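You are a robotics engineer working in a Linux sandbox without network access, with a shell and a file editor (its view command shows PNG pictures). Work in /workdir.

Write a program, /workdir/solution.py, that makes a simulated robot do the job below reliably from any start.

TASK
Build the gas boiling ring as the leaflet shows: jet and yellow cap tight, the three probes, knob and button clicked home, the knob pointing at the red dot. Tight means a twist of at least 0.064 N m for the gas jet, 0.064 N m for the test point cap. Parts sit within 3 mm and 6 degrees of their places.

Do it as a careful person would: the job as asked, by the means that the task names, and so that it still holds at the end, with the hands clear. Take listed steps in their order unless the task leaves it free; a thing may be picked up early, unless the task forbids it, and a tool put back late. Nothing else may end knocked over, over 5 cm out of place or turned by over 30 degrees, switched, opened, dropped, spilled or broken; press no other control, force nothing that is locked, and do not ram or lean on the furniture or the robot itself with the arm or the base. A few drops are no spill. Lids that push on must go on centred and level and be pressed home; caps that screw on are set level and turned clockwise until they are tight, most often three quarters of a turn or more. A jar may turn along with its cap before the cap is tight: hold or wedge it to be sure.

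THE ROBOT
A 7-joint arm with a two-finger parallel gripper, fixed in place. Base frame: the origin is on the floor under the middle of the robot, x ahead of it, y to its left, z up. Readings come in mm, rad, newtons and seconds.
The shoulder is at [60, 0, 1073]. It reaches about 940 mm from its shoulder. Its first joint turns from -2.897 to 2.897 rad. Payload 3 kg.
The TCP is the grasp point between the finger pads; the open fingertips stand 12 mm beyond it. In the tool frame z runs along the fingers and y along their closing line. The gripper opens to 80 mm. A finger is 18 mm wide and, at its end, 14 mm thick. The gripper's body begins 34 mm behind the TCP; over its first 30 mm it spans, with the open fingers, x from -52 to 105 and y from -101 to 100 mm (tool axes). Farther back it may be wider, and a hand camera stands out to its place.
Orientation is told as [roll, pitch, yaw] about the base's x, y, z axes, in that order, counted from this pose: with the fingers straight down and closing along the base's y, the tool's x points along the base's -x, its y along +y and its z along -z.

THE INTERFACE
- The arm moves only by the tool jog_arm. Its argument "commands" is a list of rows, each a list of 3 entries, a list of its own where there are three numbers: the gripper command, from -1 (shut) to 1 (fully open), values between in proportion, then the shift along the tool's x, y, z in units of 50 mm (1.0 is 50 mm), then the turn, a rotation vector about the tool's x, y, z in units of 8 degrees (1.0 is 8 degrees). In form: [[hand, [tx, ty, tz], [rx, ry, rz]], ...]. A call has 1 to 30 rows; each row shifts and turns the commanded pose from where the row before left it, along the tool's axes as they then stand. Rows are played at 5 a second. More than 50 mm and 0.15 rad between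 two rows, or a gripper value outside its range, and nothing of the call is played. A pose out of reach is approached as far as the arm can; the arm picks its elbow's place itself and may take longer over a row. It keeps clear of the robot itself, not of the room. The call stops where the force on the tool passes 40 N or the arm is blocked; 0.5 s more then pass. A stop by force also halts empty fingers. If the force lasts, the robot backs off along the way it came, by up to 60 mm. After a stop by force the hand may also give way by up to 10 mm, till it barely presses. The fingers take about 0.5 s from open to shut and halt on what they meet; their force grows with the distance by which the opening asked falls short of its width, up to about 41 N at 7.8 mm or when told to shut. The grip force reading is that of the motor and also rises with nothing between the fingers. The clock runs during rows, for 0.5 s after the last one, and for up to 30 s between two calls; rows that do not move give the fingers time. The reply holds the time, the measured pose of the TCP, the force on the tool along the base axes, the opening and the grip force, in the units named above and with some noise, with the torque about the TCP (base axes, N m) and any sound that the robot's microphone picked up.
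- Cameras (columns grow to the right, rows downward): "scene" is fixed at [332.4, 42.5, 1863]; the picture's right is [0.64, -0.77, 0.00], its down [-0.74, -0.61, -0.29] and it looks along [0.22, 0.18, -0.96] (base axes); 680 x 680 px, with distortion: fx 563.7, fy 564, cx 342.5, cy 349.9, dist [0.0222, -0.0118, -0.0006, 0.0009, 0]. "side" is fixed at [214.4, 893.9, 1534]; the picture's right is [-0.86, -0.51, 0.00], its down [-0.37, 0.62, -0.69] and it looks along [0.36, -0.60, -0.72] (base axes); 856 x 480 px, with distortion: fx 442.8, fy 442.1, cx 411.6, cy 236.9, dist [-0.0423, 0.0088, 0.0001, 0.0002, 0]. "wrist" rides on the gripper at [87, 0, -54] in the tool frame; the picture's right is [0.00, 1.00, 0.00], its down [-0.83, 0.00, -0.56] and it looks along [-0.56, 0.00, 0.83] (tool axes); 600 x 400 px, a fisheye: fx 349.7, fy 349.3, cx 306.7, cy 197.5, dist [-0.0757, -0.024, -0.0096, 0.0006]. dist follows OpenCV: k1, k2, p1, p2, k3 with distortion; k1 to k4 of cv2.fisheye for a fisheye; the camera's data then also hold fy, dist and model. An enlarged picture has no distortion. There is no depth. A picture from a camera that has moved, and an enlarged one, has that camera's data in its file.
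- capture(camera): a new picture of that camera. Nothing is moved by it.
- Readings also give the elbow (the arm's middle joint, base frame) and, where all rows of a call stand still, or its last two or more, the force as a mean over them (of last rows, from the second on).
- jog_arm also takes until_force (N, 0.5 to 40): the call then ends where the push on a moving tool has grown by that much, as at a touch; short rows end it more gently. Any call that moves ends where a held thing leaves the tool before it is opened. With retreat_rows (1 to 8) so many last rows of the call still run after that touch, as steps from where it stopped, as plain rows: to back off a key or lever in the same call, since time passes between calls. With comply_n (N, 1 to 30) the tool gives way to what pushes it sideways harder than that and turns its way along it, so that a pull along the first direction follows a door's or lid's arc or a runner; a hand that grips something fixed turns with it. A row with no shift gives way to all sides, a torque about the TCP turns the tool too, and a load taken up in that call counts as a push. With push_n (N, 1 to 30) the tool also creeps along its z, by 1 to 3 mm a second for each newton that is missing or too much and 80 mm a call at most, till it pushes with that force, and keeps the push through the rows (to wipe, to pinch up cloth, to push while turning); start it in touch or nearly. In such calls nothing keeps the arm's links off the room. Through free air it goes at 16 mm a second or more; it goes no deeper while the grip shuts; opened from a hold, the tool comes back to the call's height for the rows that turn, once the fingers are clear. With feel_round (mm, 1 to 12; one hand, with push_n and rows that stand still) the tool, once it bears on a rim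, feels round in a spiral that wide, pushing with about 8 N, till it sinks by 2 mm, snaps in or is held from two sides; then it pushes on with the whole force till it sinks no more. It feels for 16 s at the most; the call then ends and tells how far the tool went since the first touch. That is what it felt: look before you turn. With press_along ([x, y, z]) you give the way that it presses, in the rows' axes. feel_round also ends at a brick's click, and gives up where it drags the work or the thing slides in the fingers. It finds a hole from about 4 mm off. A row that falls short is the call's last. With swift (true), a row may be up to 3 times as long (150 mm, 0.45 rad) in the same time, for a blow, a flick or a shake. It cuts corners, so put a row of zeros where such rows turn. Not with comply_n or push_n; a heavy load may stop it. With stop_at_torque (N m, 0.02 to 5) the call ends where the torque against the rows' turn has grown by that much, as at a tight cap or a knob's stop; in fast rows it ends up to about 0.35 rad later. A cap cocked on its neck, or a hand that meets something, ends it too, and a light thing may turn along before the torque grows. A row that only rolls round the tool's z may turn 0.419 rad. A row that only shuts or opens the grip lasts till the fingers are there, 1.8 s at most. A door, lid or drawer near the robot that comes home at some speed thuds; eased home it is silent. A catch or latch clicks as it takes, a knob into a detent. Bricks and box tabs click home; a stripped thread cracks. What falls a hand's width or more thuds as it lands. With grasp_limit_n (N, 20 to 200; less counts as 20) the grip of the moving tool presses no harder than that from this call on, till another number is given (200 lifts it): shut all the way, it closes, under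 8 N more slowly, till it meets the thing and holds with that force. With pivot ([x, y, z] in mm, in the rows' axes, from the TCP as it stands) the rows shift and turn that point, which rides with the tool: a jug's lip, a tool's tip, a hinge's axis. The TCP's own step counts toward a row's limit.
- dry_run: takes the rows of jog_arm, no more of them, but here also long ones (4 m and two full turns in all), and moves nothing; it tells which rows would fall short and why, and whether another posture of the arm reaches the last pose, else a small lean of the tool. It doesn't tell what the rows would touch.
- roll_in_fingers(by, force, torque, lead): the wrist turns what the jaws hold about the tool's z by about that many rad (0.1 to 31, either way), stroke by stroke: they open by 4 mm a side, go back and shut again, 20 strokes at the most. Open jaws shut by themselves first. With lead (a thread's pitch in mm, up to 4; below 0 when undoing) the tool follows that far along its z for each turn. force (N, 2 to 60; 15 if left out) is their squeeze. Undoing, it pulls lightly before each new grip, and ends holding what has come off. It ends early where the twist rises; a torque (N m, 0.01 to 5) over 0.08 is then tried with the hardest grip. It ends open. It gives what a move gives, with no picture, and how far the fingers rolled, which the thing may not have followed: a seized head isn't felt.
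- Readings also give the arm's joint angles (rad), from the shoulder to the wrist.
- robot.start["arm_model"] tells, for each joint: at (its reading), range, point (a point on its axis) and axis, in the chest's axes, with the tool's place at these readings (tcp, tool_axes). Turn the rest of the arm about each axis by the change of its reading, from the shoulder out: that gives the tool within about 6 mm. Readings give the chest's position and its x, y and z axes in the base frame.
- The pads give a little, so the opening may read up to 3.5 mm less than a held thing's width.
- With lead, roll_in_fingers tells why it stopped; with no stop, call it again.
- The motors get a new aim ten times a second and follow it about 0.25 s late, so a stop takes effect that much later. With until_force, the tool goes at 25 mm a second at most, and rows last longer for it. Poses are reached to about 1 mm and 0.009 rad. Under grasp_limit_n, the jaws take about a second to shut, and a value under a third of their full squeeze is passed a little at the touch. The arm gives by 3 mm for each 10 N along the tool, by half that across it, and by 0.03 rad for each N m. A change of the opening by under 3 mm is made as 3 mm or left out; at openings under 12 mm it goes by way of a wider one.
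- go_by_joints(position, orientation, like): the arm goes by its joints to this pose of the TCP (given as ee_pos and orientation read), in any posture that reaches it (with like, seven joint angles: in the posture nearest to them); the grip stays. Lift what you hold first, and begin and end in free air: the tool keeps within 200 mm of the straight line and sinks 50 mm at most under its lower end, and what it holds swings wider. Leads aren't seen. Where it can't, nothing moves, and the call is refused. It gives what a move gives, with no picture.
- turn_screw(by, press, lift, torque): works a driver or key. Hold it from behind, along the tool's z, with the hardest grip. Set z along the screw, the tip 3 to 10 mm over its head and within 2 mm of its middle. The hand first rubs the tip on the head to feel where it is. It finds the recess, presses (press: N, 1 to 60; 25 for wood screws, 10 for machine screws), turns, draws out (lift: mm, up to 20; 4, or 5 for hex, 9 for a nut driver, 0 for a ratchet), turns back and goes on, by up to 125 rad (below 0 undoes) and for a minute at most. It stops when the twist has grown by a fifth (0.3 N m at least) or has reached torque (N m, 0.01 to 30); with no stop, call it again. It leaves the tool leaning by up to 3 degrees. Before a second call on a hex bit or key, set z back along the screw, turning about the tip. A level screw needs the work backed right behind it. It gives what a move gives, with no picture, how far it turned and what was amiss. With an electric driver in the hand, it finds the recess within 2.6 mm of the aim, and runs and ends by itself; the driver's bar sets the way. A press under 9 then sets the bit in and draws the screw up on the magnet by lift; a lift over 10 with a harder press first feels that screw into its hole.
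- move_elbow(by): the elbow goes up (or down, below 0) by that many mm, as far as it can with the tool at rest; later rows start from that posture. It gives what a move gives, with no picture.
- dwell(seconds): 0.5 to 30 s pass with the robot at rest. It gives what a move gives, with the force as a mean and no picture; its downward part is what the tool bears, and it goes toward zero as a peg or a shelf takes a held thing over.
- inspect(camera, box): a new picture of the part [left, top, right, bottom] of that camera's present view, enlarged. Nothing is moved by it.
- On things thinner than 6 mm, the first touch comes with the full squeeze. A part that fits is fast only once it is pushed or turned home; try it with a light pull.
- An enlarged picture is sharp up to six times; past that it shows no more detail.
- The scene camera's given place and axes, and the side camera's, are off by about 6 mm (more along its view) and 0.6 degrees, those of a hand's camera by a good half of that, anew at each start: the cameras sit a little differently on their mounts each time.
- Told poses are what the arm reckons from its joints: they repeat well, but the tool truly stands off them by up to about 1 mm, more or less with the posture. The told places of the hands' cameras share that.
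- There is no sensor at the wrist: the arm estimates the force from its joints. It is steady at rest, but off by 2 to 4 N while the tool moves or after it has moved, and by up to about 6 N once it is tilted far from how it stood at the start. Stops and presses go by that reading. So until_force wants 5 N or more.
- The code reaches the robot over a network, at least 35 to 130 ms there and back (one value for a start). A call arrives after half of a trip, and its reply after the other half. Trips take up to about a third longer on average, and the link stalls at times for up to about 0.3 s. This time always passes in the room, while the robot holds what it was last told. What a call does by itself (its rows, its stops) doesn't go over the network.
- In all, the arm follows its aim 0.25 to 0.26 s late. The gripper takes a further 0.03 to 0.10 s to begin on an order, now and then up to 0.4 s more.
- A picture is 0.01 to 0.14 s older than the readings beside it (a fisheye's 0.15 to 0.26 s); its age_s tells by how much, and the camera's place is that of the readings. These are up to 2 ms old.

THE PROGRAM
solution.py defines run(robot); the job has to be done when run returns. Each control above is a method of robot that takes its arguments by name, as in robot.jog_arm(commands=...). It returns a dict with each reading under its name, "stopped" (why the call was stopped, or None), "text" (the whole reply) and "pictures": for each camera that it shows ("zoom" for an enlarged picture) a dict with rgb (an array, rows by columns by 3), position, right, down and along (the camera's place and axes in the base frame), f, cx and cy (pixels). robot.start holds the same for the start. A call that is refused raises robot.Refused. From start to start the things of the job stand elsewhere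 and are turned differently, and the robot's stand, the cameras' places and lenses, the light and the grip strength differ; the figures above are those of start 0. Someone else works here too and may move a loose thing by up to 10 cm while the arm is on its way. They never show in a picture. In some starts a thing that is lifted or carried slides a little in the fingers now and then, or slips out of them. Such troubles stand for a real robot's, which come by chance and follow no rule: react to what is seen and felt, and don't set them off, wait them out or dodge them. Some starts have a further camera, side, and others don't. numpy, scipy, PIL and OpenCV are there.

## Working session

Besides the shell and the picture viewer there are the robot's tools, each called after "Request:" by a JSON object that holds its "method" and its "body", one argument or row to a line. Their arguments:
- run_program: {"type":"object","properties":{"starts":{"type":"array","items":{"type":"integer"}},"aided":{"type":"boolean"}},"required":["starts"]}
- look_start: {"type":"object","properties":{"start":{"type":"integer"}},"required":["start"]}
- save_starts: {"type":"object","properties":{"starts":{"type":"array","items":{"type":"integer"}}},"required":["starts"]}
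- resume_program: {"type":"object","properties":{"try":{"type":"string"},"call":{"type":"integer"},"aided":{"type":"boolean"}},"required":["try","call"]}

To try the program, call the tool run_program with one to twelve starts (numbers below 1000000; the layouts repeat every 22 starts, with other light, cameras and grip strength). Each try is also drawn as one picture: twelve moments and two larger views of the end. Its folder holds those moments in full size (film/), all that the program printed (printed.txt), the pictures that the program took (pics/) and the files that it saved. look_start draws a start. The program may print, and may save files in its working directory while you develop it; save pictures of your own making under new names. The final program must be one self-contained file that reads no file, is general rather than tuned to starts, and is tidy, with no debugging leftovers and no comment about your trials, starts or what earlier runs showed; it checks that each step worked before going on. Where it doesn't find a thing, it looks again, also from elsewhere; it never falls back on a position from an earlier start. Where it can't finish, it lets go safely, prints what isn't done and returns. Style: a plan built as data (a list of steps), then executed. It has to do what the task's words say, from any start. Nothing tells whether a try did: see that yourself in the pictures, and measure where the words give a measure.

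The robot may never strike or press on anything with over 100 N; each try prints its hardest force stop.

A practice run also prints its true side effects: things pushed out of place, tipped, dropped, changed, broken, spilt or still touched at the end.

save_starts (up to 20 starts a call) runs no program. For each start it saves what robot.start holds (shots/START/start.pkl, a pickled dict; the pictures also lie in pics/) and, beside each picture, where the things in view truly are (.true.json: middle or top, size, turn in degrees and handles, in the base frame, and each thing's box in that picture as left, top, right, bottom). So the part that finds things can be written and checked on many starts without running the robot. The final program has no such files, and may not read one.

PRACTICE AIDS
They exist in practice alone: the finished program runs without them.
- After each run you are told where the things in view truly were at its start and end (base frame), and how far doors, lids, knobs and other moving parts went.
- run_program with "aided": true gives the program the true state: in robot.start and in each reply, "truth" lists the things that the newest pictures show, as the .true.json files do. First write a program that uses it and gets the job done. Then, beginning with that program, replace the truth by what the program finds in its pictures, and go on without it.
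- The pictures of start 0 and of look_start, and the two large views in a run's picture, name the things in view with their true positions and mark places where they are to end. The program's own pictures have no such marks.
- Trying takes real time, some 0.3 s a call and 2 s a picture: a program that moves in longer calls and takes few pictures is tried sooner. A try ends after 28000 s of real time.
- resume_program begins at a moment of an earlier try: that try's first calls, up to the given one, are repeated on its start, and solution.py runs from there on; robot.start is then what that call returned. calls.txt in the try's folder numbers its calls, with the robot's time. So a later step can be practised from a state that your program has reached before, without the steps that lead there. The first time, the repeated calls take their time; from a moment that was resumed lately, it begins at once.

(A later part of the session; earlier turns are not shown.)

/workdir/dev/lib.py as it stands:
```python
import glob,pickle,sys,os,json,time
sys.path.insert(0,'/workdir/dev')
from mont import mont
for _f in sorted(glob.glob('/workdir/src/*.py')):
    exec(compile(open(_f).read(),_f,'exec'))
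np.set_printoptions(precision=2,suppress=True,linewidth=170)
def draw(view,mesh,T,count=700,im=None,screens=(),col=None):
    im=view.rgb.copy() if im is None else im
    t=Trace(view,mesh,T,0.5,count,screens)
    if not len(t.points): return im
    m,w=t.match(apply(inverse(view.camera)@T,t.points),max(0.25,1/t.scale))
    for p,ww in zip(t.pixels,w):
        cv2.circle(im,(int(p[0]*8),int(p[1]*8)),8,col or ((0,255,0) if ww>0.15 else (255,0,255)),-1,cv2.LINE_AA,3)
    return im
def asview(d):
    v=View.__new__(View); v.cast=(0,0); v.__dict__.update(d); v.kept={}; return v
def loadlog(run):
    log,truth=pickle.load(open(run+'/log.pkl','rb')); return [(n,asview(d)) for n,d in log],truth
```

```bash
cd /workdir && cat dev/trace.py dev/sum.sh dev/show.py dev/res.py; grep -n "" runs/040_start16/trace.txt | sed -n '1,400p' | grep -n -i -E "burner cap|flame|left its|Hitch|slip" | head -60
```

```text
# development wrapper: logs to trace.txt, saves views
import pickle, time, traceback, os
np.set_printoptions(precision=1, suppress=True, linewidth=200)
_log = open('trace.txt', 'w'); _t0 = time.time(); _S = dict(n=0, truth={}, views=[], fitter=None)
def LOG(*a):
    print(f"[{_S['n']}]", *a, file=_log, flush=True)
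def _wrap(cls, name, after):
    inner = getattr(cls, name)
    def outer(self, *a, **k):
        r = inner(self, *a, **k); after(self, r, *a, **k); return r
    setattr(cls, name, outer)
def _call(self, r, control, **k):
    _S['n'] += 1
    for t in r.get('truth', []):
        old = [v for key, v in _S['truth'].items() if key[0] == t['name']]
        if old:
            o = min(old, key=lambda v: np.linalg.norm(np.subtract(v['centre'], t['centre'])))
            d = np.subtract(t['centre'], o['centre']); f = _S['fitter']
            if np.linalg.norm(d) > 1.5 and not (t['name'] == 'pan rest' and 50 < np.linalg.norm(d)) and not (f and f.hand.held and f.hand.held.kind.name == t['name']):
                LOG('   MOVED', t['name'], d, 'tilt', o['tilt'], t['tilt'])
        _S['truth'] = {key: v for key, v in _S['truth'].items() if key[0] != t['name'] or t['name'] == 'pan rest'}
        _S['truth'][(t['name'], round(t['centre'][0] / 25), round(t['centre'][1] / 25))] = t
    odd = [l.replace('the force on the tool changed by as much as was asked', 'touch').split('; the commanded')[0] for l in r['text'].split('\n') if l.startswith(('heard', 'stopped', 'rolled', 'note')) or 'short' in l]
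    if control not in ('jog_arm', 'inspect') or odd or 'push_n' in k:
        LOG('   ', control, {a: b for a, b in k.items() if a in ('push_n', 'until_force', 'feel_round')}, r.get('ee_pos'), 'F', r.get('force'), 'w', r.get('grip_width'), odd)
_wrap(Arm, 'call', _call)
def _err(kind, T):
    ts = [t for t in _S['truth'].values() if t['name'] == kind.name]
    m = apply(T, kind.mesh.middle); tilt = np.degrees(angle_between(T[:3, 2], Z))
    if not ts: return f'at {m} tilt {tilt:.0f}'
    t = min(ts, key=lambda t: np.linalg.norm(m - t['centre']))
    return f"at {m} tilt {tilt:.0f} err {m - t['centre']} truetilt {t['tilt']}"
def _keep(tag, view, solids):
    d = {k: v for k, v in view.__dict__.items() if k not in ('kept', 'rgb')}
    _S['views'].append((view.number, tag, d, solids))
def _zoom(self, view, *a, **k): view.number = _S['n']; _S['view'] = view
_wrap(Eyes, 'zoom', _zoom)
_find_base = find_base
def find_base(view, guess):
    T, s = _find_base(view, guess); LOG('find_base', T[:3, 3], f'{s:.2f}'); _keep('base', view, [('base', T)]); return T, s
_calibrate = calibrate
def calibrate(base, views):
    T, M, s = _calibrate(base, views); LOG('calibrate', T[:3, 3], M[:3, 3], rotvec(M) * 1000, f'{s:.2f}')
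    for v in views: _keep('cal', v, [('base', T)])
    return T, M, s
_find_parts = find_parts
def find_parts(views, *a):
    t = time.time(); P = _find_parts(views, *a)
    LOG(f'find_parts {time.time() - t:.0f}s wanted {len(a[2])} found {len(P)}')
    for p in P: LOG('     ', p.kind.name, f'{p.score:.2f}', _err(p.kind, p.pose))
    for v in views: _keep('tile', v, [(p.kind.name, p.pose) for p in P])
    return P
def _refine(self, r, part, views, radius):
    LOG('  refine', part.kind.name, r, f'{part.score:.2f}', _err(part.kind, part.pose)); _keep('refine', views[-1], [(part.kind.name, part.pose)])
_wrap(Scout, 'refine', _refine)
def _plan(self, r, part, *a, **k):
    if len(a) < 3: return
    if r.tool is None: return LOG('  plan none')
    at = inverse(part.pose) @ r.tool
    LOG('  plan', f'cost {r.cost:.1f} at {at[:3, 3]} hold lean {np.degrees(angle_between(-at[:3, 2], Z)):.0f} tool x {r.tool[:3, 0]} z {r.tool[:3, 2]}')
_wrap(Hand, 'plan_halt', lambda self, r, *a: LOG('  HALT', r[0][:3, 3], r[0][:3, 2]))
_wrap(Hand, 'plan_grip', _plan)
_wrap(Hand, 'lower', lambda self, r, *a, **k: LOG(f'  lower {r:.1f}', (self.arm.tool - a[0])[:2, 3], 'F', self.arm.reading['force']))
_wrap(Hand, 'grasp', lambda self, r, part, w: LOG(f'  grasp {self.arm.opening:.1f}/{w.width} skew {w.skew:.1f}', self.held.pose[:3, 3]))
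_fit = fit
def fit(mesh, T, views, *a, **k):
    r = _fit(mesh, T, views, *a, **k)
    if mesh is BASE: _S['base'] = (views[-1], r[1][0], (r[0] - T)[:3, 3])
    return r
_likeness = likeness
def likeness(*a):
    r = _likeness(*a); _S.setdefault('like', []).append(r.mean()); return r
_gauge = Scout.gauge
def gauge(self, *a, **k):
    before = self.hand.held.pose.copy(); _S['like'] = []
    try: return _gauge(self, *a, **k)
    finally:
        after = self.hand.held.pose
        LOG('  gauge', (after - before)[:3, 3], np.degrees(rotvec(after @ inverse(before))), f"{_S['like'][0]:.2f} {max(_S['like']):.2f} n{len(_S['like'])}", _err(self.hand.held.kind, self.hand.carried))
        _keep('gauge', _S['view'], [(self.hand.held.kind.name, self.hand.carried), ('base', self.bench.base)])
Scout.gauge = gauge
_wrap(Scout, 'follow_base', lambda self, r, view: LOG(f"     base {_S['base'][1]:.2f}", _S['base'][2]))
def _seat(self, r, step, views):
    m = inverse(step.seat) @ r[0]
    LOG('  seat', step.name, m[:3, 3], np.degrees(rotvec(m)), f"{r[1]:.2f}"); _keep('seat', views[-1], [(step.kind.name, self.bench.base @ r[0]), ('base', self.bench.base)])
_wrap(Scout, 'seat_of', _seat)
_wrap(Fitter, 'offer', lambda self, r, step: LOG('  offered', (inverse(self.seated(step).pose) @ self.hand.carried)[:3, 3]))
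_wrap(Fitter, 'review', lambda self, r: LOG('  REVIEWED', [s.name for s in self.left()][:3]))
_wrap(Hand, 'nudge', lambda self, r, part, s: LOG('  NUDGED', part.middle))
_wrap(Fitter, 'make_room', lambda self, r, part: LOG('  NEIGHBOUR of', part.kind.name, 'is', r and r.kind.name, r and r.middle))
_wrap(Fitter, 'best_stand', lambda self, r, *a: r and LOG('  STAND', r.seat[:3, 3], r.seat[:2, 0]))
_wrap(Fitter, 'recover', lambda self, r: LOG('  RECOVERED', bool(self.hand.held)))
def _performed(self, r, step):
    LOG('STEP', step.name, r, f"clock {self.arm.reading['clock']:.0f} real {time.time() - _t0:.0f}")
_wrap(Fitter, 'perform', _performed)
_wrap(Fitter, '__init__', lambda self, r, *a: _S.update(fitter=self))
TROUBLES = Hitch
_init = Hitch.__init__
Hitch.__init__ = lambda self, *a: (LOG('HITCH', *a), _init(self, *a))[1]
_run = run
def run(robot):
    try: _run(robot)
    except Exception: LOG(traceback.format_exc()); print(traceback.format_exc()[-600:])
    pickle.dump(_S['views'], open('views.pkl', 'wb'))
def _prepared(self, r):
    b = self.bench
    pickle.dump(dict(base=b.base, leaflet=b.leaflet, floor=b.ground.floor, heights=b.ground.heights.astype(np.float16), loose=[(p.kind.name, p.pose) for p in b.loose]), open('bench.pkl', 'wb'))
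_wrap(Fitter, 'prepare', _prepared)
#!/bin/bash
# short digest of the traces of a run number
for d in runs/$1_start*; do echo "== $d $(grep -c 'STEP.*True' $d/trace.txt) steps, $(grep STEP $d/trace.txt | tail -1 | cut -d' ' -f2-)"; grep -E "HITCH|HALT|Error|False|feel_round|thud|crack|find_parts|MOVED" $d/trace.txt | grep -vE "MOVED.*\[ ?-?[0-4]\. +-?[0-4]\. +-?[0-4]\.\]|RECOVERED" | cut -c1-${3:-130} | head -${2:-25}; done
from lib import *
KINDS={k.name:k.mesh for k in list(globals().values()) if isinstance(k,Kind)}; KINDS['base']=BASE
def views(run):
    out=[]; calls=[int(l.split()[0]) for l in open(run+'/calls.txt') if 'inspect' in l]; pngs=sorted(glob.glob(run+'/pics/*_zoom.png'),key=lambda p:int(os.path.basename(p).split('_')[0])); file=dict(zip(calls[-len(pngs):],pngs))
    V=pickle.load(open(run+'/views.pkl','rb')); off=min(file)-V[0][0]; file={k-off:f for k,f in file.items()}
    for n,tag,d,solids in V:
        v=asview(d); v.rgb=cv2.imread(file[n])[...,::-1].copy(); out.append((n,tag,v,solids))
    return out
if __name__=='__main__':
    run=glob.glob('runs/'+sys.argv[1]+'*')[0] if not sys.argv[1].startswith('runs') else sys.argv[1]
    want=sys.argv[2].split(','); cols=int(sys.argv[3]) if len(sys.argv)>3 else 4; size=int(sys.argv[4]) if len(sys.argv)>4 else 400
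    ims,labels=[],[]
    for n,tag,v,solids in views(run):
        if (tag in want or str(n) in want) and f'{n} {tag}' not in labels:
            im=v.rgb.copy()
            if len(sys.argv)<6:
              for name,T in solids:
                try: im=draw(v,KINDS[name],T,300 if name=='base' else 90,im)
                except Exception as e: pass
            ims.append(im); labels.append(f'{n} {tag}')
    mont(ims,cols,size,'v/a.png',labels)
# resume: the first DONE steps count as fitted, and only UPTO steps are done
def _run(robot):
    robot.start = {**robot.start, **robot.dwell(seconds=0.5), 'pictures': robot.capture(camera='wrist')['pictures']}
    fitter = Fitter(robot, PLAN)
    fitter.bench.fitted = {s: s.seat for s in PLAN[:DONE]}
    built = fitter.bench.built
    fitter.bench.built = lambda: built() if fitter.bench.base is not None else []
    if fitter.prepare():
        while fitter.left() and PLAN.index(fitter.left()[0]) < UPTO and fitter.perform(fitter.left()[0]): pass
        fitter.withdraw()
    print('left', [s.name for s in fitter.left()])
8:8:[34]       burner cap 0.68 at [ 49.1 541.6 749.1] tilt 5 err [-0.9  1.6  0.1] truetilt 3
10:10:[34]       flame ring 0.56 at [  5.5 667.5 757.6] tilt 1 err [-1.5  1.5  0.6] truetilt 0
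166:166:[280]   refine flame ring True 0.65 at [  5.4 665.7 758.4] tilt 0 err [-1.6 -0.3  1.4] truetilt 0
168:168:[283]   refine flame ring True 0.60 at [  4.8 665.9 757.8] tilt 1 err [-2.2 -0.1  0.8] truetilt 0
180:180:[304]   seat flame ring [-1.  -0.4 -0.1] [0.8 0.4 0.6] 0.50
181:181:[304] STEP flame ring True clock 712 real 876
182:182:[306]   refine burner cap True 0.60 at [ 48.8 539.9 749.8] tilt 3 err [-1.2 -0.1  0.8] truetilt 3
184:184:[309]   refine burner cap True 0.58 at [ 48.6 540.3 750.1] tilt 4 err [-1.4  0.3  1.1] truetilt 3
189:189:[317] HITCH the arm was stopped: stopped in row 14: the held thing left the tool; the commanded pose is now the measured one
192:192:[321]   seat flame ring [-0.1  0.1  4. ] [ 2.9 -1.3  3. ] 0.00
193:193:[323]   seat flame ring [-0.1 -0.4  4.5] [ 1.2 -1.6 -0.7] 0.00
197:197:[325]   REVIEWED ['burner body', 'flame ring', 'burner cap']
198:198:[325] STEP burner cap True clock 757 real 919
199:199:[327]   refine flame ring False 1.00 at [354.  559.9 861.9] tilt 2 err [-1.   0.9  5.9] truetilt 0
208:208:[400] HITCH the flame ring is not to be seen
212:212:[404]   REVIEWED ['burner body', 'flame ring', 'burner cap']
213:213:[406]   refine burner cap False 1.00 at [354.8 559.8 819.1] tilt 0 err [  0.8   0.8 -48.9] truetilt 0
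222:222:[478] HITCH the burner cap is not to be seen
226:226:[483]   REVIEWED ['burner body', 'flame ring', 'burner cap']
233:233:[491] HITCH the hand has no room to take the burner body
237:237:[495]   REVIEWED ['burner body', 'flame ring', 'burner cap']
240:240:[497] HITCH the hand has no room to take the burner body
244:244:[502]   REVIEWED ['burner body', 'flame ring', 'burner cap']
247:247:[504] HITCH the hand has no room to take the burner body
251:251:[508]   REVIEWED ['burner body', 'flame ring', 'burner cap']
254:254:[510] HITCH the hand has no room to take the burner body
258:258:[514]   REVIEWED ['burner body', 'flame ring', 'burner cap']
264:264:[528] HITCH the burner body lay too tight to be taken
268:268:[532]   REVIEWED ['burner body', 'flame ring', 'burner cap']
271:271:[534] HITCH the hand has no room to take the burner body
275:275:[538]   REVIEWED ['burner body', 'flame ring', 'burner cap']
283:283:[548] HITCH the hand has no room to take the burner body
287:287:[552]   REVIEWED ['burner body', 'flame ring', 'burner cap']
301:301:[577] HITCH the hand has no room to take the burner body
305:305:[581]   REVIEWED ['burner body', 'flame ring', 'burner cap']
320:320:[599] HITCH the hand has no room to take the burner body
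324:324:[603]   REVIEWED ['burner body', 'flame ring', 'burner cap']
335:335:[625] HITCH the burner body lay too tight to be taken
339:339:[629]   REVIEWED ['burner body', 'flame ring', 'burner cap']
347:347:[641] HITCH the hand has no room to take the burner body
351:351:[645]   REVIEWED ['burner body', 'flame ring', 'burner cap']
354:354:[647] HITCH the hand has no room to take the burner body
358:358:[651]   REVIEWED ['burner body', 'flame ring', 'burner cap']
361:361:[653] HITCH the hand has no room to take the burner body
365:365:[657]   REVIEWED ['burner body', 'flame ring', 'burner cap']
368:368:[659] HITCH the hand has no room to take the burner body
```

```bash
cd /workdir && sed -n 180,232p runs/040_start16/trace.txt | cut -c1-220; echo; grep -n -E "HITCH|REVIEWED|seat (flame|burner)|STEP|MOVED" runs/040_start15/trace.txt | cut -c1-200; cat runs/040_start16/printed.txt | head -20; sed -n 312,320p runs/040_start16/calls.txt | cut -c1-200
```

```text
[304]   seat flame ring [-1.  -0.4 -0.1] [0.8 0.4 0.6] 0.50
[304] STEP flame ring True clock 712 real 876
[306]   refine burner cap True 0.60 at [ 48.8 539.9 749.8] tilt 3 err [-1.2 -0.1  0.8] truetilt 3
[306]   plan cost 1.7 at [ 0.  0. 18.] hold lean 0 tool x [-0.5 -0.9 -0.1] z [ 0.   0.1 -1. ]
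[309]   refine burner cap True 0.58 at [ 48.6 540.3 750.1] tilt 4 err [-1.4  0.3  1.1] truetilt 3
[309]   plan cost 1.8 at [ 0.  0. 18.] hold lean 0 tool x [-0.5 -0.8 -0.1] z [ 0.   0.1 -1. ]
[314]   lower 0.1 [-0.5  0.1] F [-0.1, 0.0, 0.4]
[315]   grasp 56.4/58 skew 0.0 [-0.1 -0.5 18.1]
[317]     jog_arm {} [354.3, 559.6, 908.8] F [-0.1, -0.9, 0.1] w 0.0 ['stopped in row 14: the held thing left the tool']
[317] HITCH the arm was stopped: stopped in row 14: the held thing left the tool; the commanded pose is now the measured one
[319]   RECOVERED False
[321]      base 0.42 [ 0.2  1.1 -0.2]
[321]   seat flame ring [-0.1  0.1  4. ] [ 2.9 -1.3  3. ] 0.00
[323]   seat flame ring [-0.1 -0.4  4.5] [ 1.2 -1.6 -0.7] 0.00
[323]   seat burner body [ 0.6 -0.8  1.2] [-0.2 -1.  -3.4] 0.13
[325]   seat burner body [ 0.7 -1.   0.9] [-0.5 -1.2 -2. ] 0.09
[325]   seat spill ring [-0.9 -0.8 -0.8] [-0.2  0.4  1.4] 0.53
[325]   REVIEWED ['burner body', 'flame ring', 'burner cap']
[325] STEP burner cap True clock 757 real 919
[327]   refine flame ring False 1.00 at [354.  559.9 861.9] tilt 2 err [-1.   0.9  5.9] truetilt 0
[329] find_parts 2s wanted 1 found 0
[340] find_parts 3s wanted 1 found 0
[352] find_parts 3s wanted 1 found 0
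[354]     move_elbow {} [55.6, 677.0, 1035.7] F [0.3, 0.2, 0.3] w 65.4 []
[365] find_parts 3s wanted 1 found 0
[376] find_parts 3s wanted 1 found 0
[388] find_parts 3s wanted 1 found 0
[400] find_parts 3s wanted 1 found 0
[400] HITCH the flame ring is not to be seen
[402]   RECOVERED False
[404]      base 0.41 [ 0.4 -0.3 -0.2]
[404]   seat spill ring [-0.9 -0.8 -0.9] [-0.3  0.5  1.5] 0.53
[404]   REVIEWED ['burner body', 'flame ring', 'burner cap']
[406]   refine burner cap False 1.00 at [354.8 559.8 819.1] tilt 0 err [  0.8   0.8 -48.9] truetilt 0
[408] find_parts 5s wanted 2 found 0
[420] find_parts 7s wanted 2 found 0
[431] find_parts 7s wanted 2 found 0
[443] find_parts 6s wanted 2 found 0
[445]     move_elbow {} [27.4, 646.1, 1061.7] F [-0.7, -1.2, 0.1] w 74.5 []
[455] find_parts 6s wanted 2 found 0
[466] find_parts 7s wanted 2 found 0
[478] find_parts 5s wanted 2 found 0
[478] HITCH the burner cap is not to be seen
[480]   RECOVERED False
[483]      base 0.40 [-0.2  0.2 -0. ]
[483]   seat spill ring [-0.9 -0.8 -0.9] [-0.3  0.4  1.5] 0.53
[483]   REVIEWED ['burner body', 'flame ring', 'burner cap']
[485]   refine burner body False 1.00 at [354.4 559.5 833.8] tilt 1 err [-0.6  0.5  1.8] truetilt 0
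[487] find_parts 12s wanted 3 found 1
[487]       burner body 0.21 at [346.2 661.8 836.9] tilt 75 err [ -8.8 102.8   4.9] truetilt 0
[489]   refine burner body True 0.43 at [365.4 681.4 841.3] tilt 98 err [ 10.4 122.4   9.3] truetilt 0
[491]   refine burner body True 0.42 at [362.8 681.8 841.4] tilt 96 err [  7.8 122.8   9.4] truetilt 0
[491]   plan none

31:[38]    MOVED gas jet [27. 14.  0.] tilt 90 90
34:[42] HITCH the gas jet is no longer where it was seen
36:[44]   REVIEWED ['gas jet', 'test point cap', 'igniter']
64:[99]    MOVED gas jet [ 0.  0. -4.] tilt 0 0
69:[102] STEP gas jet True clock 331 real 1009
91:[141] STEP test point cap True clock 473 real 1156
112:[172] STEP igniter True clock 526 real 1217
130:[199] STEP thermocouple True clock 572 real 1267
151:[231] STEP pilot burner True clock 625 real 1333
170:[261] STEP spill ring True clock 674 real 1391
186:[289]   seat burner body [ 0.3  0.5 -0.2] [ 0.2 -0.  -1.8] 0.49
187:[289] STEP burner body True clock 720 real 1441
202:[315]   seat flame ring [0.6 1.3 0.1] [ 0.5  1.1 -1. ] 0.37
203:[315] STEP flame ring True clock 760 real 1486
218:[338]    MOVED burner cap [ 0.  0. -3.] tilt 1 0
220:[340]   seat burner cap [-0.   2.6  0.2] [-0.4 -0.2 -0.5] 0.42
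221:[342]   seat burner cap [-0.4  2.2  0.1] [0.3 0.8 2.2] 0.35
222:[342] HITCH the burner cap does not sit right
225:[346]   seat flame ring [-0.3  0.9  2.9] [-3.4  1.6 -4.5] 0.00
226:[348]   seat flame ring [-0.3  0.6  2.1] [-4.8  1.2 -4.1] 0.00
227:[348]   seat burner body [-0.8 -0.7  2.5] [-1.8  2.3  0.9] 0.14
228:[350]   seat burner body [-0.  -0.  -0.4] [-1.1  0.7  1.2] 0.09
230:[350]   REVIEWED ['burner body', 'flame ring', 'burner cap']
231:[350] STEP burner cap True clock 820 real 1552
265:[419]   seat burner body [ 0.4  0.3 -0.2] [ 0.3  0.1 -3.1] 0.51
266:[419] STEP burner body True clock 942 real 1677
281:[445]   seat flame ring [-0.   0.7  0.2] [ 0.8  1.  -2.5] 0.41
282:[445] STEP flame ring True clock 979 real 1714
297:[471]   seat burner cap [ 0.8  1.7 -0.2] [0.9 0.7 0.2] 0.51
299:[473]   seat burner cap [ 0.2  1.9 -1. ] [0.7 2.4 0.5] 0.43
301:[473]   REVIEWED ['pan rest 1', 'pan rest 2', 'pan rest 3']
302:[473] STEP burner cap True clock 1018 real 1754
318:[499] STEP pan rest 1 True clock 1058 real 1799
338:[526] STEP pan rest 2 True clock 1107 real 1862
358:[557] STEP pan rest 3 True clock 1178 real 1966
378:[585] STEP pan rest 4 True clock 1241 real 2051
397:[614] STEP knob bezel True clock 1285 real 2106
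416:[643] STEP gas knob True clock 1347 real 2190
443:[682]   seat burner cap [-0.   2.9  0.7] [ 3.2  0.2 -0.3] 0.35
444:[684]   seat burner cap [ 1.1  0.9 -0.6] [-0.8  1.1  3.5] 0.35
446:[684]   REVIEWED []
447:[684] STEP spark button True clock 1424 real 2292
burner cap: the arm was stopped: stopped in row 14: the held thing left the tool; the commanded pose is now the measured one
flame ring: it has left its place
burner body: it has left its place
burner body: the flame ring is not to be seen
burner body: the burner cap is not to be seen
burner body: the hand has no room to take the burner body
burner body: the hand has no room to take the burner body
burner body: the hand has no room to take the burner body
burner body: the hand has no room to take the burner body
burner body: the burner body lay too tight to be taken
burner body: the hand has no room to take the burner body
burner body: the hand has no room to take the burner body
burner body: the hand has no room to take the burner body
burner body: the hand has no room to take the burner body
burner body: the burner body lay too tight to be taken
burner body: the hand has no room to take the burner body
burner body: the hand has no room to take the burner body
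burner body: the hand has no room to take the burner body
burner body: the hand has no room to take the burner body
Not done: burner body, flame ring, burner cap, pan rest 1, pan rest 2, pan rest 3, pan rest 4, knob bezel, gas knob, spark button
312 727.3 s jog_arm
313 729.3 s jog_arm
314 730.6 s jog_arm
315 732.0 s jog_arm
316 733.4 s jog_arm
317 736.9 s jog_arm
318 738.5 s jog_arm
319 739.6 s jog_arm
320 743.6 s jog_arm
```

```bash
cd /workdir/ && python dev/show.py runs/040_start16 304,309,321,323,325,327 3 500; cat src/g_parts.py
```

```text
# ---------------------------------------------------------------- the parts and the ways to hold them

LEANS = np.radians([0, -15, 15, -25, 25, -35, 35, -45, 45])


@dataclass(eq=False)
class Hold:
    """The tool's pose in a part's frame, the part's width there, how poor a hold it is, and from how many sides at most.

    Fingers that come down askew turn the part as they shut."""
    at: np.ndarray
    width: float
    cost: float
    sides: int = 24
    skew: float = 0.0

    @property
    def opening(self):
        return min((self.width + 21 * abs(np.sin(self.skew))) / np.cos(self.skew) + 16, 80)

    def tools(self, poses):
        """Where the tool goes to take the part in each of the poses."""
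        tools = poses @ self.at
        tools[..., :3, :3] = spin(Z, self.skew)[:3, :3] @ tools[..., :3, :3]
        return tools

    def spares(self, mesh, T):
        """Whether the open hand keeps clear of the part itself."""
        x, y, z = apply(inverse(self.tools(T)) @ T, mesh.cloud(4.0)).T
        return z.min() > -32 and not np.any((np.abs(x) < 12.5) & (np.abs(y) > self.opening / 2 - 3) & (z < 13.5))


def holds(width, band, best, turns=(0,), aside=0.0, offsets=(0,), leans=(0, 15, 25, 35, 45, 55), cost=0.0,
          above=-np.inf):
    """The holds across a band of a part's height, with the hand leaning about the jaws' closing line."""
    found = []
    line = np.linspace(*band, 41)[:, None] * Z
    for lean, offset, height in itertools.product(np.unique([leans, np.negative(leans)]), offsets,
                                                  np.arange(best - 9, best + 10, 1.5)):
        at = pose((offset, 0, height)) @ spin(Y, np.radians(lean)) @ DOWN
        x, _, z = apply(inverse(at), line).T
        touch = np.mean((np.abs(x) < 8.5) & (z > -5.5) & (z < 11)) * (band[1] - band[0])
        if touch >= 3 and apply(at, fingers(0).corners)[:, 2].min() > above:
            poor = cost + 6 / touch + (lean / 30) ** 2 + 0.02 * abs(lean) + 0.15 * abs(offset) + 0.08 * abs(height - best)
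            found += [Hold(spot(0, aside, 0, turn) @ at, width, poor) for turn in turns]
    return found


def makeshift(kind, T):
    """The holds from any side on a fallen part, by its ends or askew; they serve to move it out of a tight place."""
    found, length, girth = [], kind.mesh.corners[:, 2].max(), kind.holds[0].width
    for yaw, lean in itertools.product(circle(24), LEANS):
        along, skew = heading(T[:, 2]) + yaw, wrapped(yaw, np.pi)
        turn, width, shares, asides = spin(Z, along) @ spin(Y, lean) @ DOWN, girth, (0.3, 0.45, 0.6), (0,)
        if kind is not PAN_REST and length * np.cos(skew) < min(15, 0.6 * length):
            width = 2 * round((length * abs(np.sin(skew)) + girth * np.cos(skew)) / 2)
            skew, shares, asides = 0, (0.5,), (0, -3, 3, -6, 6, -9, 9)
        tip = apply(turn, 11.7 * Z) * [1, 1, 0] + apply(turn, fingers(0).corners)[:, 2].min() * Z
        for share, aside, depth in itertools.product(shares, asides, (4.8, 2.5, 0)):
            point = apply(T, share * length * Z)
            tool = shifted(turn, point - tip - depth * Z + aside * level(along))
            x, _, z = apply(inverse(tool), point)
            if abs(x) < 7.5 and z < 10.5 and abs(skew) < 1.4:
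                tool[:3, :3] = spin(Z, -skew)[:3, :3] @ tool[:3, :3]
                poor = 14 + 4 * abs(skew) + 3 * abs(np.sin(2 * yaw)) + 2 * lean ** 2 + 0.3 * abs(x) - depth
                found.append(Hold(inverse(T) @ tool, width, poor, 1, skew))
    return [hold for hold in found if hold.spares(kind.mesh, T)]


def batched(holds, size):
    """The holds in batches of one opening each, the best first."""
    batches = []
    for _, group in itertools.groupby(sorted(holds, key=lambda hold: (hold.opening, hold.cost)), lambda hold: hold.opening):
        group = list(group)
        batches += [tuple(group[first:first + size]) for first in range(0, len(group), size)]
    return sorted(batches, key=lambda batch: batch[0].cost)


@dataclass(eq=False)
class Kind:
    """A sort of part: z is its axis, and its foot is at z = 0."""
    name: str
    paint: str
    mesh: Mesh
    holds: list
    falls: tuple
    order: int = 0
    holder: Mesh = None
    stub: Mesh = None
    share: float = 0.5
    prone_holds: list = ()

    def __post_init__(self):
        self.batches, self.prone_batches = batched(self.holds, 12), batched(self.prone_holds, 48)
        self.least = max(0.96 * min(hold.width for hold in self.holds) - 3.7, 1)
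        self.twists = [spin(Z, angle / self.order) for angle in circle(3)] if self.order > 1 else [np.eye(4)]

    def spins(self):
        """Turns about its axis that leave it looking the same."""
        return np.array([spin(Z, angle) for angle in circle(self.order or 24)])

    def colour(self, height):
        """The paint to know it by at that height; white does not stand out over the base's steel."""
        return 'steel' if self.paint == 'white' and height > BENCH_HEIGHT + 50 else self.paint

    def shown(self, T):
        """What is to be seen of it on the bench, where it stands in a holder if it needs one."""
        return self.stub if self.holder and T[2, 2] > 0.9 else self.mesh

    def squared(self, T):
        """The same pose of a round part, turned about its axis so that its y lies level."""
        return T if self.order else T @ spin(Z, heading(T[2, :2]))

    @functools.cache
    def lies(self, fallen, flat=True):
        """The ways it may be turned as it rests on the bench, on its foot or otherwise."""
        if fallen:
            ways = circle(0 if flat else 6 if self.order == 1 else 2) + np.pi / 2
            tilts = [np.eye(4)] + [spin(level(way), angle) for way in ways for angle in (0.3, 0.6)]
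            return [spin(Z, yaw) @ tilt @ fall for fall in self.falls for tilt in tilts
                    for yaw in circle(1 if (tilt @ fall)[2, 2] < -0.99 and not self.order else 24)]
        tilts = [np.eye(4)] + [spin(level(way), 0.3) for way in circle(0 if flat else 6)]
        return [tilt @ spin(Z, yaw / (self.order or 1)) for tilt in tilts
                for yaw in circle(24 // self.order if self.order else 1)]


def bored(radius, height, bevel):
    return lathe([(0, 10), (4.3, 10), (4.3, 1), (5.3, 0), (radius, 0), (radius, height - bevel),
                  (radius - bevel, height), (0, height)], 24)


def probe(name, paint, tip):
    sleeve = [(6, 11.6), (6, 38), (4, 41), *tip]
    return Kind(name, paint, Mesh(lathe([(0, 0), (4.5, 0), (4.5, 11.6), *sleeve], 16)),
                holds(12, (12, 38), 33, leans=(0, 15, 30, 45)) + holds(12, (12, 38), 28, **LYING), (ON_SIDE,),
                holder=PROBE_HOLDER, stub=Mesh(lathe([(0, 11.6), *sleeve], 16)), share=0.3)


def pan_rest(foot):
    return Mesh(block((-7, 7), (-7, 7), (foot, 80.5)),
                prism([(-73.9, 72), (-7, 58.9), (-7, 80.6), (-70.8, 80.6), (-73.9, 78.7)], -6, 6, spin(X, np.pi / 2)))


def prone_holds(mesh):
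    """The holds on a pan rest that lies on its side: across its post, and across the depth of its arm."""
    arm = pose((0, 0, 73), -np.pi / 2 * Y) @ spin(Z, np.pi / 2)
    found = holds(14, (10, 58), 38, (np.pi / 2, -np.pi / 2), **LYING)
    found += [Hold(arm @ hold.at, hold.width, hold.cost)
              for hold in holds(14, (25, 65), 40, BOTH_WAYS, offsets=(-9.5, -7.5, 7.5, 9.5), leans=(65, 90), cost=3.0)]
    return [hold for hold in found if hold.spares(mesh, np.eye(4))]


ON_SIDE, UPSIDE_DOWN = spin(Y, np.pi / 2), spin(Y, np.pi)
LYING = dict(offsets=(-10, -8.5, -7, -5.5, -4, 4, 5.5, 7, 8.5, 10), leans=(*range(30, 66, 5), 90), cost=1.0)
BOTH_WAYS = (0, np.pi)

YELLOW_CAP = Kind('test point cap', 'yellow', Mesh(bored(9, 15, 1)),
                  holds(18, (0, 14), 15) + holds(18, (0, 14), 12, **LYING), (ON_SIDE, UPSIDE_DOWN))
JET = Kind('gas jet', 'brass', Mesh(lathe([(0, 10), (4.3, 10), (4.3, 1), (5.3, 0), (8.5, 0), (8.5, 16), (4, 20), (0, 20)], 6)),
           holds(16, (0, 16), 14) + holds(16, (0, 16), 12, **LYING), (ON_SIDE,), 6)
IGNITER = probe('igniter', 'white', [(1, 41), (1, 53), (0, 53)])
THERMOCOUPLE = probe('thermocouple', 'copper', [(2.6, 41), (2.6, 50), (1.2, 56), (0, 56)])
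PILOT = probe('pilot burner', 'blue', [(6, 47.1), (6, 50), (0, 50)])
SPILL_RING = Kind('spill ring', 'black', Mesh(lathe([(60.8, 0), (86.7, 0), (86.7, 17.6), (82, 17.6), (82, 2.8), (64.75, 2.8),
                                                     (64.75, 6.2), (60.8, 6.2)], 48)),
                  holds(4.2, (3, 17.6), 19.5, BOTH_WAYS, aside=84.3, leans=(0, 15, 30), above=7.4), (UPSIDE_DOWN,))
BODY = Kind('burner body', 'steel', Mesh(lathe([(15.5, 0), (21, 0), (21, 26), (23, 34), (29, 34), (29, 44), (23.7, 44),
                                                (22.5, 42.8), (22.5, 36), (15.5, 36)])),
            holds(58, (34, 44), 42), (spin(Y, 1.33), UPSIDE_DOWN))
FLAME_RING = Kind('flame ring', 'brass', Mesh(lathe([(16, 0), (21, 0), (21, 7), (29, 7), (29, 19), (17, 19), (16, 18)])),
                  holds(58, (7, 19), 19.5), (UPSIDE_DOWN,))
BURNER_CAP = Kind('burner cap', 'black', Mesh(lathe([(0, 0), (15, 0), (15, 5.7), (29, 5.7), (29, 13.2), (18, 15.5), (0, 16)])),
                  holds(58, (5.7, 13.2), 16.5), (UPSIDE_DOWN,))
PAN_REST = Kind('pan rest', 'black', pan_rest(0), holds(14, (30, 80.5), 73, BOTH_WAYS),
                (spin(X, np.pi / 2), spin(X, -np.pi / 2), spin(Y, -0.82)), 1, REST_HOLDER, pan_rest(22),
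                prone_holds=prone_holds(pan_rest(0)))
BEZEL = Kind('knob bezel', 'red', Mesh(lathe([(12.5, 0), (28, 0), (28, 6), (26, 8), (12.5, 8)])),
             holds(56, (0, 6), 12.8), (UPSIDE_DOWN,))
KNOB = Kind('gas knob', 'black', Mesh(bored(20, 13, 2), block((-5, 5), (-18.6, 18.6), (13, 28.2)),
                                      block((-1.6, 1.6), (3.9, 17.1), (28, 28.3))),
            holds(10, (13, 28.2), 26, (np.pi / 2, -np.pi / 2), above=14)
            + holds(40, (0, 11), 14, circle(12), leans=(0, 20), cost=1.5),
            (spin(Y, 2.25), spin(Y, -2.25), UPSIDE_DOWN), 1)
BUTTON = Kind('spark button', 'red', Mesh(bored(9, 16, 2)),
              holds(18, (0, 14), 15) + holds(18, (0, 14), 12, **LYING), (ON_SIDE, UPSIDE_DOWN))
```

View /workdir/v/a.png

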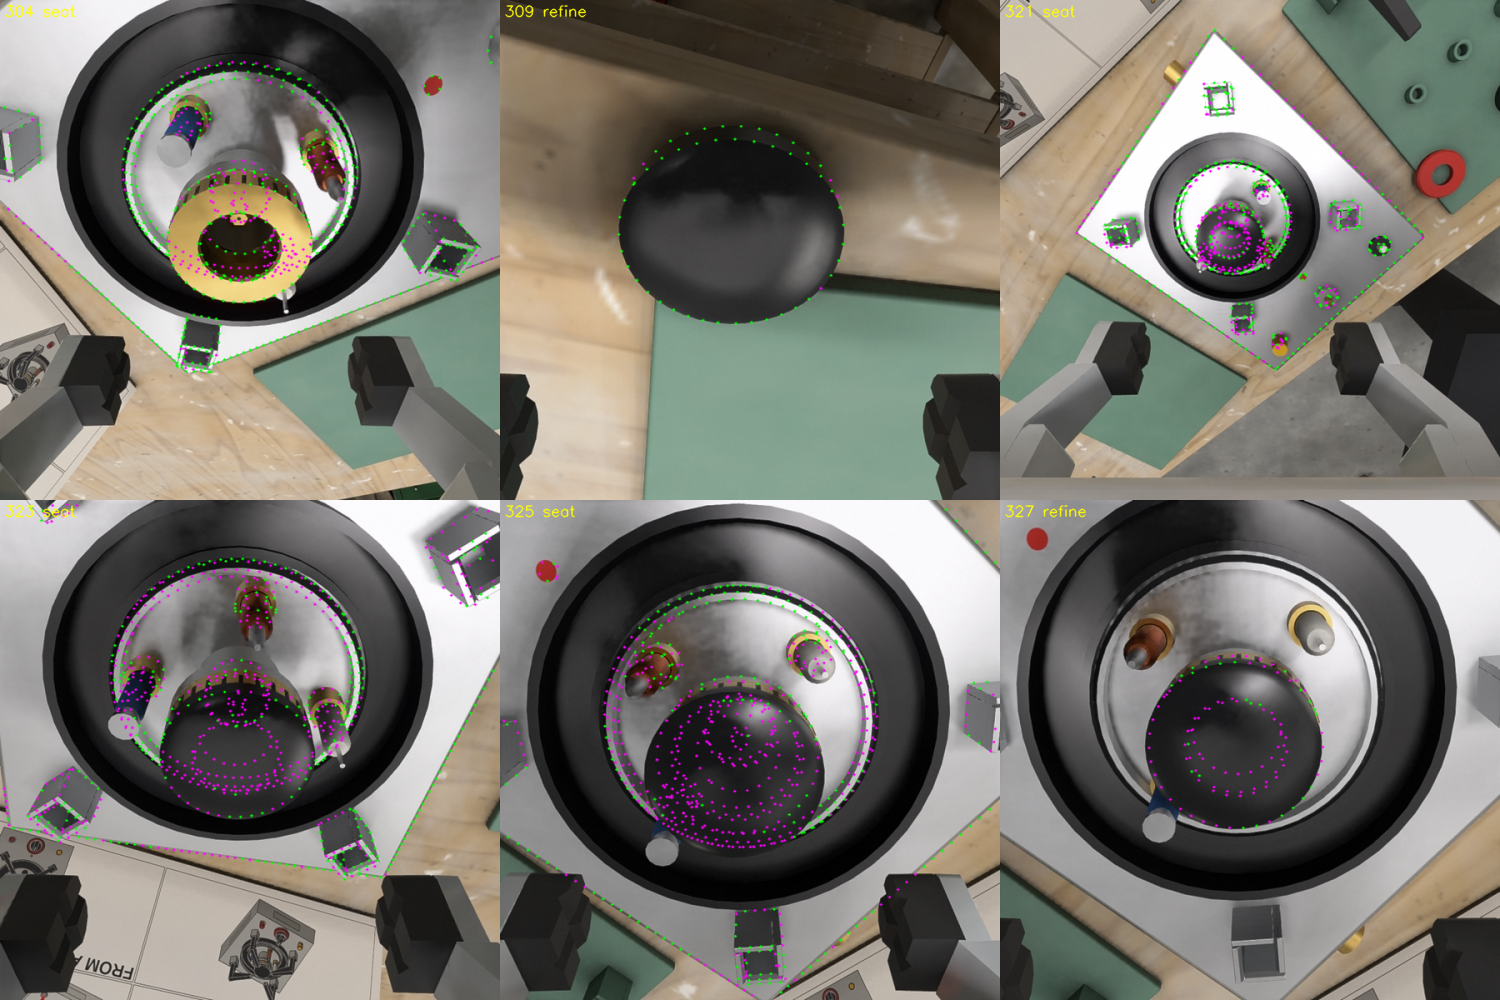

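```bash
cd /workdir && ls runs/040_start15/ && cat src/e_relief.py src/f_eyes.py && tail -c 2500 runs/040_start15/*.txt | head -80 | cut -c1-400
```

```text
bench.pkl
calls.txt
film
film.png
pics
printed.txt
solution.py
trace.txt
views.pkl


# ---------------------------------------------------------------- the bench as a height map

class Relief:
    """The height of whatever stands on the bench, on a grid round the robot."""

    CELL, COUNT, CORNER = 2.0, 1200, -1200.0

    def __init__(self, floor):
        self.floor, self.heights = floor, np.full((self.COUNT, self.COUNT), floor, np.float32)
        self.soft, self._swollen = np.zeros_like(self.heights, bool), {}

    def copy(self, firm=False):
        """The same heights, or those that are left where loose folds of cloth give way."""
        other = Relief(self.floor)
        other.heights = np.where(self.soft & firm, np.minimum(self.heights, self.floor + CLOTH_CORE), self.heights).astype(np.float32)
        return other

    def cells(self, points):
        index = np.clip(np.rint((points[..., :2] - self.CORNER) / self.CELL), 0, self.COUNT - 1).astype(int)
        return index[..., 0], index[..., 1]

    def add(self, mesh, T):
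        points = apply(T, mesh.cloud(1.3))
        np.maximum.at(self.heights, self.cells(points), points[:, 2].astype(np.float32))
        self._swollen = {}

    def swollen(self, margin):
        if margin not in self._swollen:
            size = 2 * round(margin / self.CELL) + 1
            shape = cv2.getStructuringElement(cv2.MORPH_ELLIPSE if size < 20 else cv2.MORPH_RECT, (size, size))
            self._swollen[margin] = cv2.dilate(self.heights, shape)
        return self._swollen[margin]

    def under(self, points, margin=2):
        """The greatest height within the margin of each point."""
        return self.swollen(margin)[self.cells(np.asarray(points))]

    def support(self, point):
        """The height of the flat on which a thing at that point would lie."""
        return float(np.median(self.heights[self.cells(point + 14 * np.array([level(a) for a in circle(9)]))]))

    def around(self, point, radius):
        """Some cells within the radius of the point."""
        return self.cells(point + radius * np.array([level(a) * share for a in circle(16) for share in (0.5, 1)]))

    def is_flat(self, point, radius):
        return np.ptp(self.heights[self.around(point, radius)]) < 0.5

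    def lowest(self, point, radius):
        """The least height at which something could lie within the radius of the point."""
        cells = self.around(point, radius)
        return self.floor if self.soft[cells].any() else float(self.heights[cells].min())

    def bears(self, points, middle):
        """Whether a thing made up of the points touches the heights on all sides of its middle."""
        feet = points[points[:, 2] < self.under(points, 4) + 3] - middle
        return all(np.any(feet @ level(way) > -3) for way in circle(8))

    def room(self, points, margin):
        """How far each set of points could sink before it meets something within the margin."""
        return np.min(points[..., 2] - self.under(points, margin), axis=-1)

    def hand_room(self, tools, opening, margin, every=1):
        """The same for the hand at each of the tool poses, judged by every so many of its points."""
        return np.minimum(self.room(apply(tools, fingers(round(opening)).cloud(3.0)[::every]), margin),
                          self.room(apply(tools, PALM[::every]), margin + 2) - 1.5)

    def arm_room(self, posture, margin):
        """The same for the wrist and the forearm."""
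        return self.room((posture.joints[:, :, None] + JOINT).reshape(len(posture.joints), -1, 3), margin + 10) - 8

    def screens(self, eyes, point):
        """Whether something stands between each eye and the point."""
        way = unit(eyes - point)[:, None] * np.arange(14, 200, 3)[:, None]
        return self.room(point + way, 2) < 0


# ---------------------------------------------------------------- the cameras

class Eyes:
    """Takes enlarged pictures with the hand's camera, and picks the places to take them from."""

    def __init__(self, arm):
        self.arm, self.lens = arm, arm.robot.start['pictures']['wrist']
        self.rig = inverse(arm.tool) @ View(self.lens).told
        self.mount, self.cast = np.eye(4), (0, 0)

    def pixel(self, point):
        """Where a point lies in the camera's distorted picture, and the pixels to a mm there."""
        lens, seen = self.lens, apply(inverse(self.arm.tool @ self.rig), point)
        matrix = np.array([[lens['f'], 0, lens['cx']], [0, lens.get('fy', lens['f']), lens['cy']], [0, 0, 1]])
        project = cv2.fisheye.projectPoints if lens.get('model') == 'fisheye' else cv2.projectPoints
        pixel = project(seen.reshape(1, 1, 3), np.zeros(3), np.zeros(3), matrix, np.array(lens.get('dist', [0] * 4), float))[0]
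        return pixel.ravel(), lens['f'] / np.linalg.norm(seen)

    def zoom(self, point, radius):
        """A picture of what lies within the radius of the point."""
        size = np.array(self.lens['rgb'].shape[1::-1])
        pixel, scale = self.pixel(point)
        half = min(max(radius * scale, 34), size.min() / 2)
        middle = np.clip(pixel, half, size - half)
        box = np.rint([*(middle - half), *(middle + half)]).astype(int).tolist()
        view = View(self.arm.call('inspect', camera='wrist', box=box)['pictures']['zoom'], self.mount, self.cast,
                    opening=self.arm.opening)
        view.tool = view.told @ inverse(self.rig)
        return view

    def viewpoint(self, relief, point, distance, slant, unlike=()):
        """A free tool pose that aims the camera at the point, from another side than the given views."""
        stretch, yaws, pitches = np.array(list(itertools.product((0.8, 1, 1.3, 1.7), circle(12), (1.1, 0.8, 0.5, 0.25, 0, -0.3)))).T
        tools = np.array([spin(Z, yaw) @ spin(Y, pitch) @ DOWN for yaw, pitch in zip(yaws, pitches)])
        looks = (tools @ self.rig)[:, :3]
        eyes = point - (distance * stretch)[:, None] * looks[:, :, 2]
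        tools[:, :3, 3] = eyes - looks[:, :, 3]
        posture, now = self.arm.posture(tools), self.arm.posture(self.arm.tool)
        cost = (2 * posture.strain + 3 * (np.arccos(-looks[:, 2, 2]) - slant) ** 2 + 2 * np.abs(stretch - 1)
                + 0.6 * pitches ** 2 + 0.1 * np.abs(posture.roll - now.roll) + 3 * relief.screens(eyes, point))
        cost[np.minimum(relief.hand_room(tools, self.arm.opening, 16, 5), relief.arm_room(posture, 16)) < 15] = np.inf
        for view in unlike:
            cost += 2 * ramp(looks[:, :, 2] @ unit(point - view.eye), 0.75, 1.0)
        if np.isinf(cost.min()):
            raise Hitch('there is no place to look from')
        return tools[np.argmin(cost)]
==> runs/040_start15/calls.txt <==

569 1207.7 s jog_arm
570 1209.3 s jog_arm
571 1214.6 s jog_arm
572 1214.7 s inspect
573 1216.3 s jog_arm
574 1217.7 s jog_arm
575 1219.1 s jog_arm
576 1220.7 s jog_arm
577 1220.7 s inspect
578 1222.5 s jog_arm
579 1223.8 s jog_arm
580 1235.3 s jog_arm
581 1236.5 s jog_arm
582 1237.8 s jog_arm
583 1239.2 s jog_arm
584 1240.9 s jog_arm
585 1240.9 s inspect
586 1244.1 s jog_arm
587 1244.2 s inspect
588 1246.8 s jog_arm
589 1248.3 s jog_arm
590 1248.4 s inspect
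591 1250.8 s jog_arm
592 1252.2 s jog_arm
593 1253.6 s jog_arm
594 1255.6 s jog_arm
595 1257.2 s jog_arm
596 1258.5 s jog_arm
597 1260.0 s jog_arm
598 1265.5 s jog_arm
599 1265.6 s inspect
600 1267.4 s jog_arm
601 1268.8 s jog_arm
602 1270.0 s jog_arm
603 1271.8 s jog_arm
604 1273.3 s jog_arm
605 1273.4 s inspect
606 1275.3 s jog_arm
607 1276.5 s jog_arm
608 1278.1 s jog_arm
609 1279.3 s jog_arm
610 1280.5 s jog_arm
611 1281.8 s jog_arm
612 1283.7 s jog_arm
613 1285.3 s jog_arm
614 1285.4 s inspect
615 1290.1 s jog_arm
616 1290.2 s inspect
617 1300.1 s jog_arm
618 1301.7 s jog_arm
619 1301.7 s inspect
620 1308.7 s jog_arm
621 1310.1 s jog_arm
622 1311.7 s jog_arm
623 1313.7 s jog_arm
624 1315.0 s jog_arm
625 1316.4 s jog_arm
626 1317.8 s jog_arm
627 1324.6 s jog_arm
628 1325.8 s jog_arm
629 1325.9 s inspect
630 1327.6 s jog_arm
631 1329.0 s jog_arm
632 1330.6 s jog_arm
633 1332.2 s jog_arm
634 1332.3 s inspect
635 1334.2 s jog_arm
636 1335.4 s jog_arm
637 1336.7 s jog_arm
638 1339.4 s jog_arm
639 1342.4 s jog_arm
640 1343.6 s jog_arm
641 1345.4 s jog_arm
642 1347.0 s jog_arm
643 1347.1 s inspect
644 1351.0 s jog_arm
645 1352.2 s jog_arm
646 1352.2 s inspect
```

```bash
cd /workdir && for d in runs/0[34]*_start*; do echo "$d $(grep -h 'seat burner cap' $d/trace.txt 2>/dev/null | sed 's/.*cap //; s/\] \[.*\]/]/' | tr '\n' ' ')"; done; sed -n 196,222p runs/040_start15/trace.txt | cut -c1-200
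```

```text
runs/030_start10 
runs/031_start11 
runs/032_start11 
runs/033_start11 
runs/034_start11 
runs/035_start10 
runs/035_start12 [-1.4 -0.6  0.1] 0.56 [-1.6 -0.5  0.8] 0.41 [-1.8 -0.3 -0.7] 0.41 
runs/035_start13 [-0.9 -0.2  0.6] 0.43 [-0.6 -0.1 -2.4] 0.46 [-1.8  0.  -1.5] 0.45 [-0.9 -0.   0.3] 0.43 
runs/035_start14 [-0.2  0.8  0.8] 0.54 [ 0.4  0.9 -1.3] 0.40 [ 0.6  0.7 -1. ] 0.46 
runs/036_start10 
runs/037_start10 
runs/038_start10 
runs/039_start10 
runs/040_start15 [-0.   2.6  0.2] 0.42 [-0.4  2.2  0.1] 0.35 [ 0.8  1.7 -0.2] 0.51 [ 0.2  1.9 -1. ] 0.43 [-0.   2.9  0.7] 0.35 [ 1.1  0.9 -0.6] 0.35 
runs/040_start16 
runs/040_start17 [-1.  -0.5  0.1] 0.61 [-0.5 -0.6 -2. ] 0.39 [-1.3 -0.3  0.2] 0.44 
runs/040_start18 [-0.8 -0.5 -0.6] 0.54 [-1.  -0.1 -0.8] 0.60 [-0.6  0.2 -1.5] 0.54 [-1.1 -0.1 -1.5] 0.43 
[307]   lower -0.1 [0.  0.3] F [0.1, 0.1, -0.7]
[308]   gauge [-0.4 -0.   0.2] [0.1 0.  0. ] 0.41 0.42 n10 at [570.8 290.1 866.8] tilt 0 err [-0.2  1.1 -1.2] truetilt 0
[308]      base 0.45 [-0.1 -0.1 -0.3]
[312]   lower 2.0 [ 0.5 -0. ] F [0.8, 0.5, 2.9]
[312]   offered [ 0.1  0.4 -0. ]
[315]      base 0.49 [ 0.1  0.2 -0.3]
[315]   seat flame ring [0.6 1.3 0.1] [ 0.5  1.1 -1. ] 0.37
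[315] STEP flame ring True clock 760 real 1486
[317]   refine burner cap True 0.58 at [417.5 475.3 754.8] tilt 1 err [ 0.5 -0.7 -1.2] truetilt 0
[317]   plan cost 2.4 at [ 0.   0.  19.5] hold lean 15 tool x [ 0.2 -0.9  0.2] z [ 0.1 -0.2 -1. ]
[320]   refine burner cap True 0.39 at [417.8 475.3 754.2] tilt 1 err [ 0.8 -0.7 -1.8] truetilt 0
[320]   plan cost 2.6 at [ 0.   0.  19.5] hold lean 15 tool x [ 0.4 -0.9  0.2] z [ 0.1 -0.2 -1. ]
[325]   lower -0.3 [ 0.4 -0.2] F [1.8, -2.2, 2.1]
[326]   grasp 56.5/58 skew 0.0 [-5.5  0.5 18.3]
[329]   gauge [-1.1 -0.2 -0.8] [-0.4  0.1 -0.1] 0.51 0.51 n10 at [570.1 289.9 897.8] tilt 1 err [-0.9 -1.1 -1.2] truetilt 1
[329]      base 0.38 [ 0.3  0.1 -0. ]
[333]   lower -0.2 [ 0.7 -0.3] F [0.0, -1.2, 0.6]
[334]   gauge [-0.1  0.   0.1] [-0.1  0.  -0. ] 0.51 0.54 n10 at [571.5 289.4 878.1] tilt 1 err [-1.5 -0.6 -1.9] truetilt 1
[334]      base 0.39 [0.2 0.  0.3]
[337]     jog_arm {'until_force': 7.0} [572.6, 290.3, 880.0] F [-1.3, -1.3, 0.7] w 56.5 ['stopped in row 3: touch']
[337]   lower 3.3 [-0.3  0.1] F [-1.3, -1.3, 0.7]
[337]   offered [-0.1 -0.3  1.3]
[338]    MOVED burner cap [ 0.  0. -3.] tilt 1 0
[340]      base 0.42 [-0.4 -0.  -0. ]
[340]   seat burner cap [-0.   2.6  0.2] [-0.4 -0.2 -0.5] 0.42
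[342]   seat burner cap [-0.4  2.2  0.1] [0.3 0.8 2.2] 0.35
[342] HITCH the burner cap does not sit right
```

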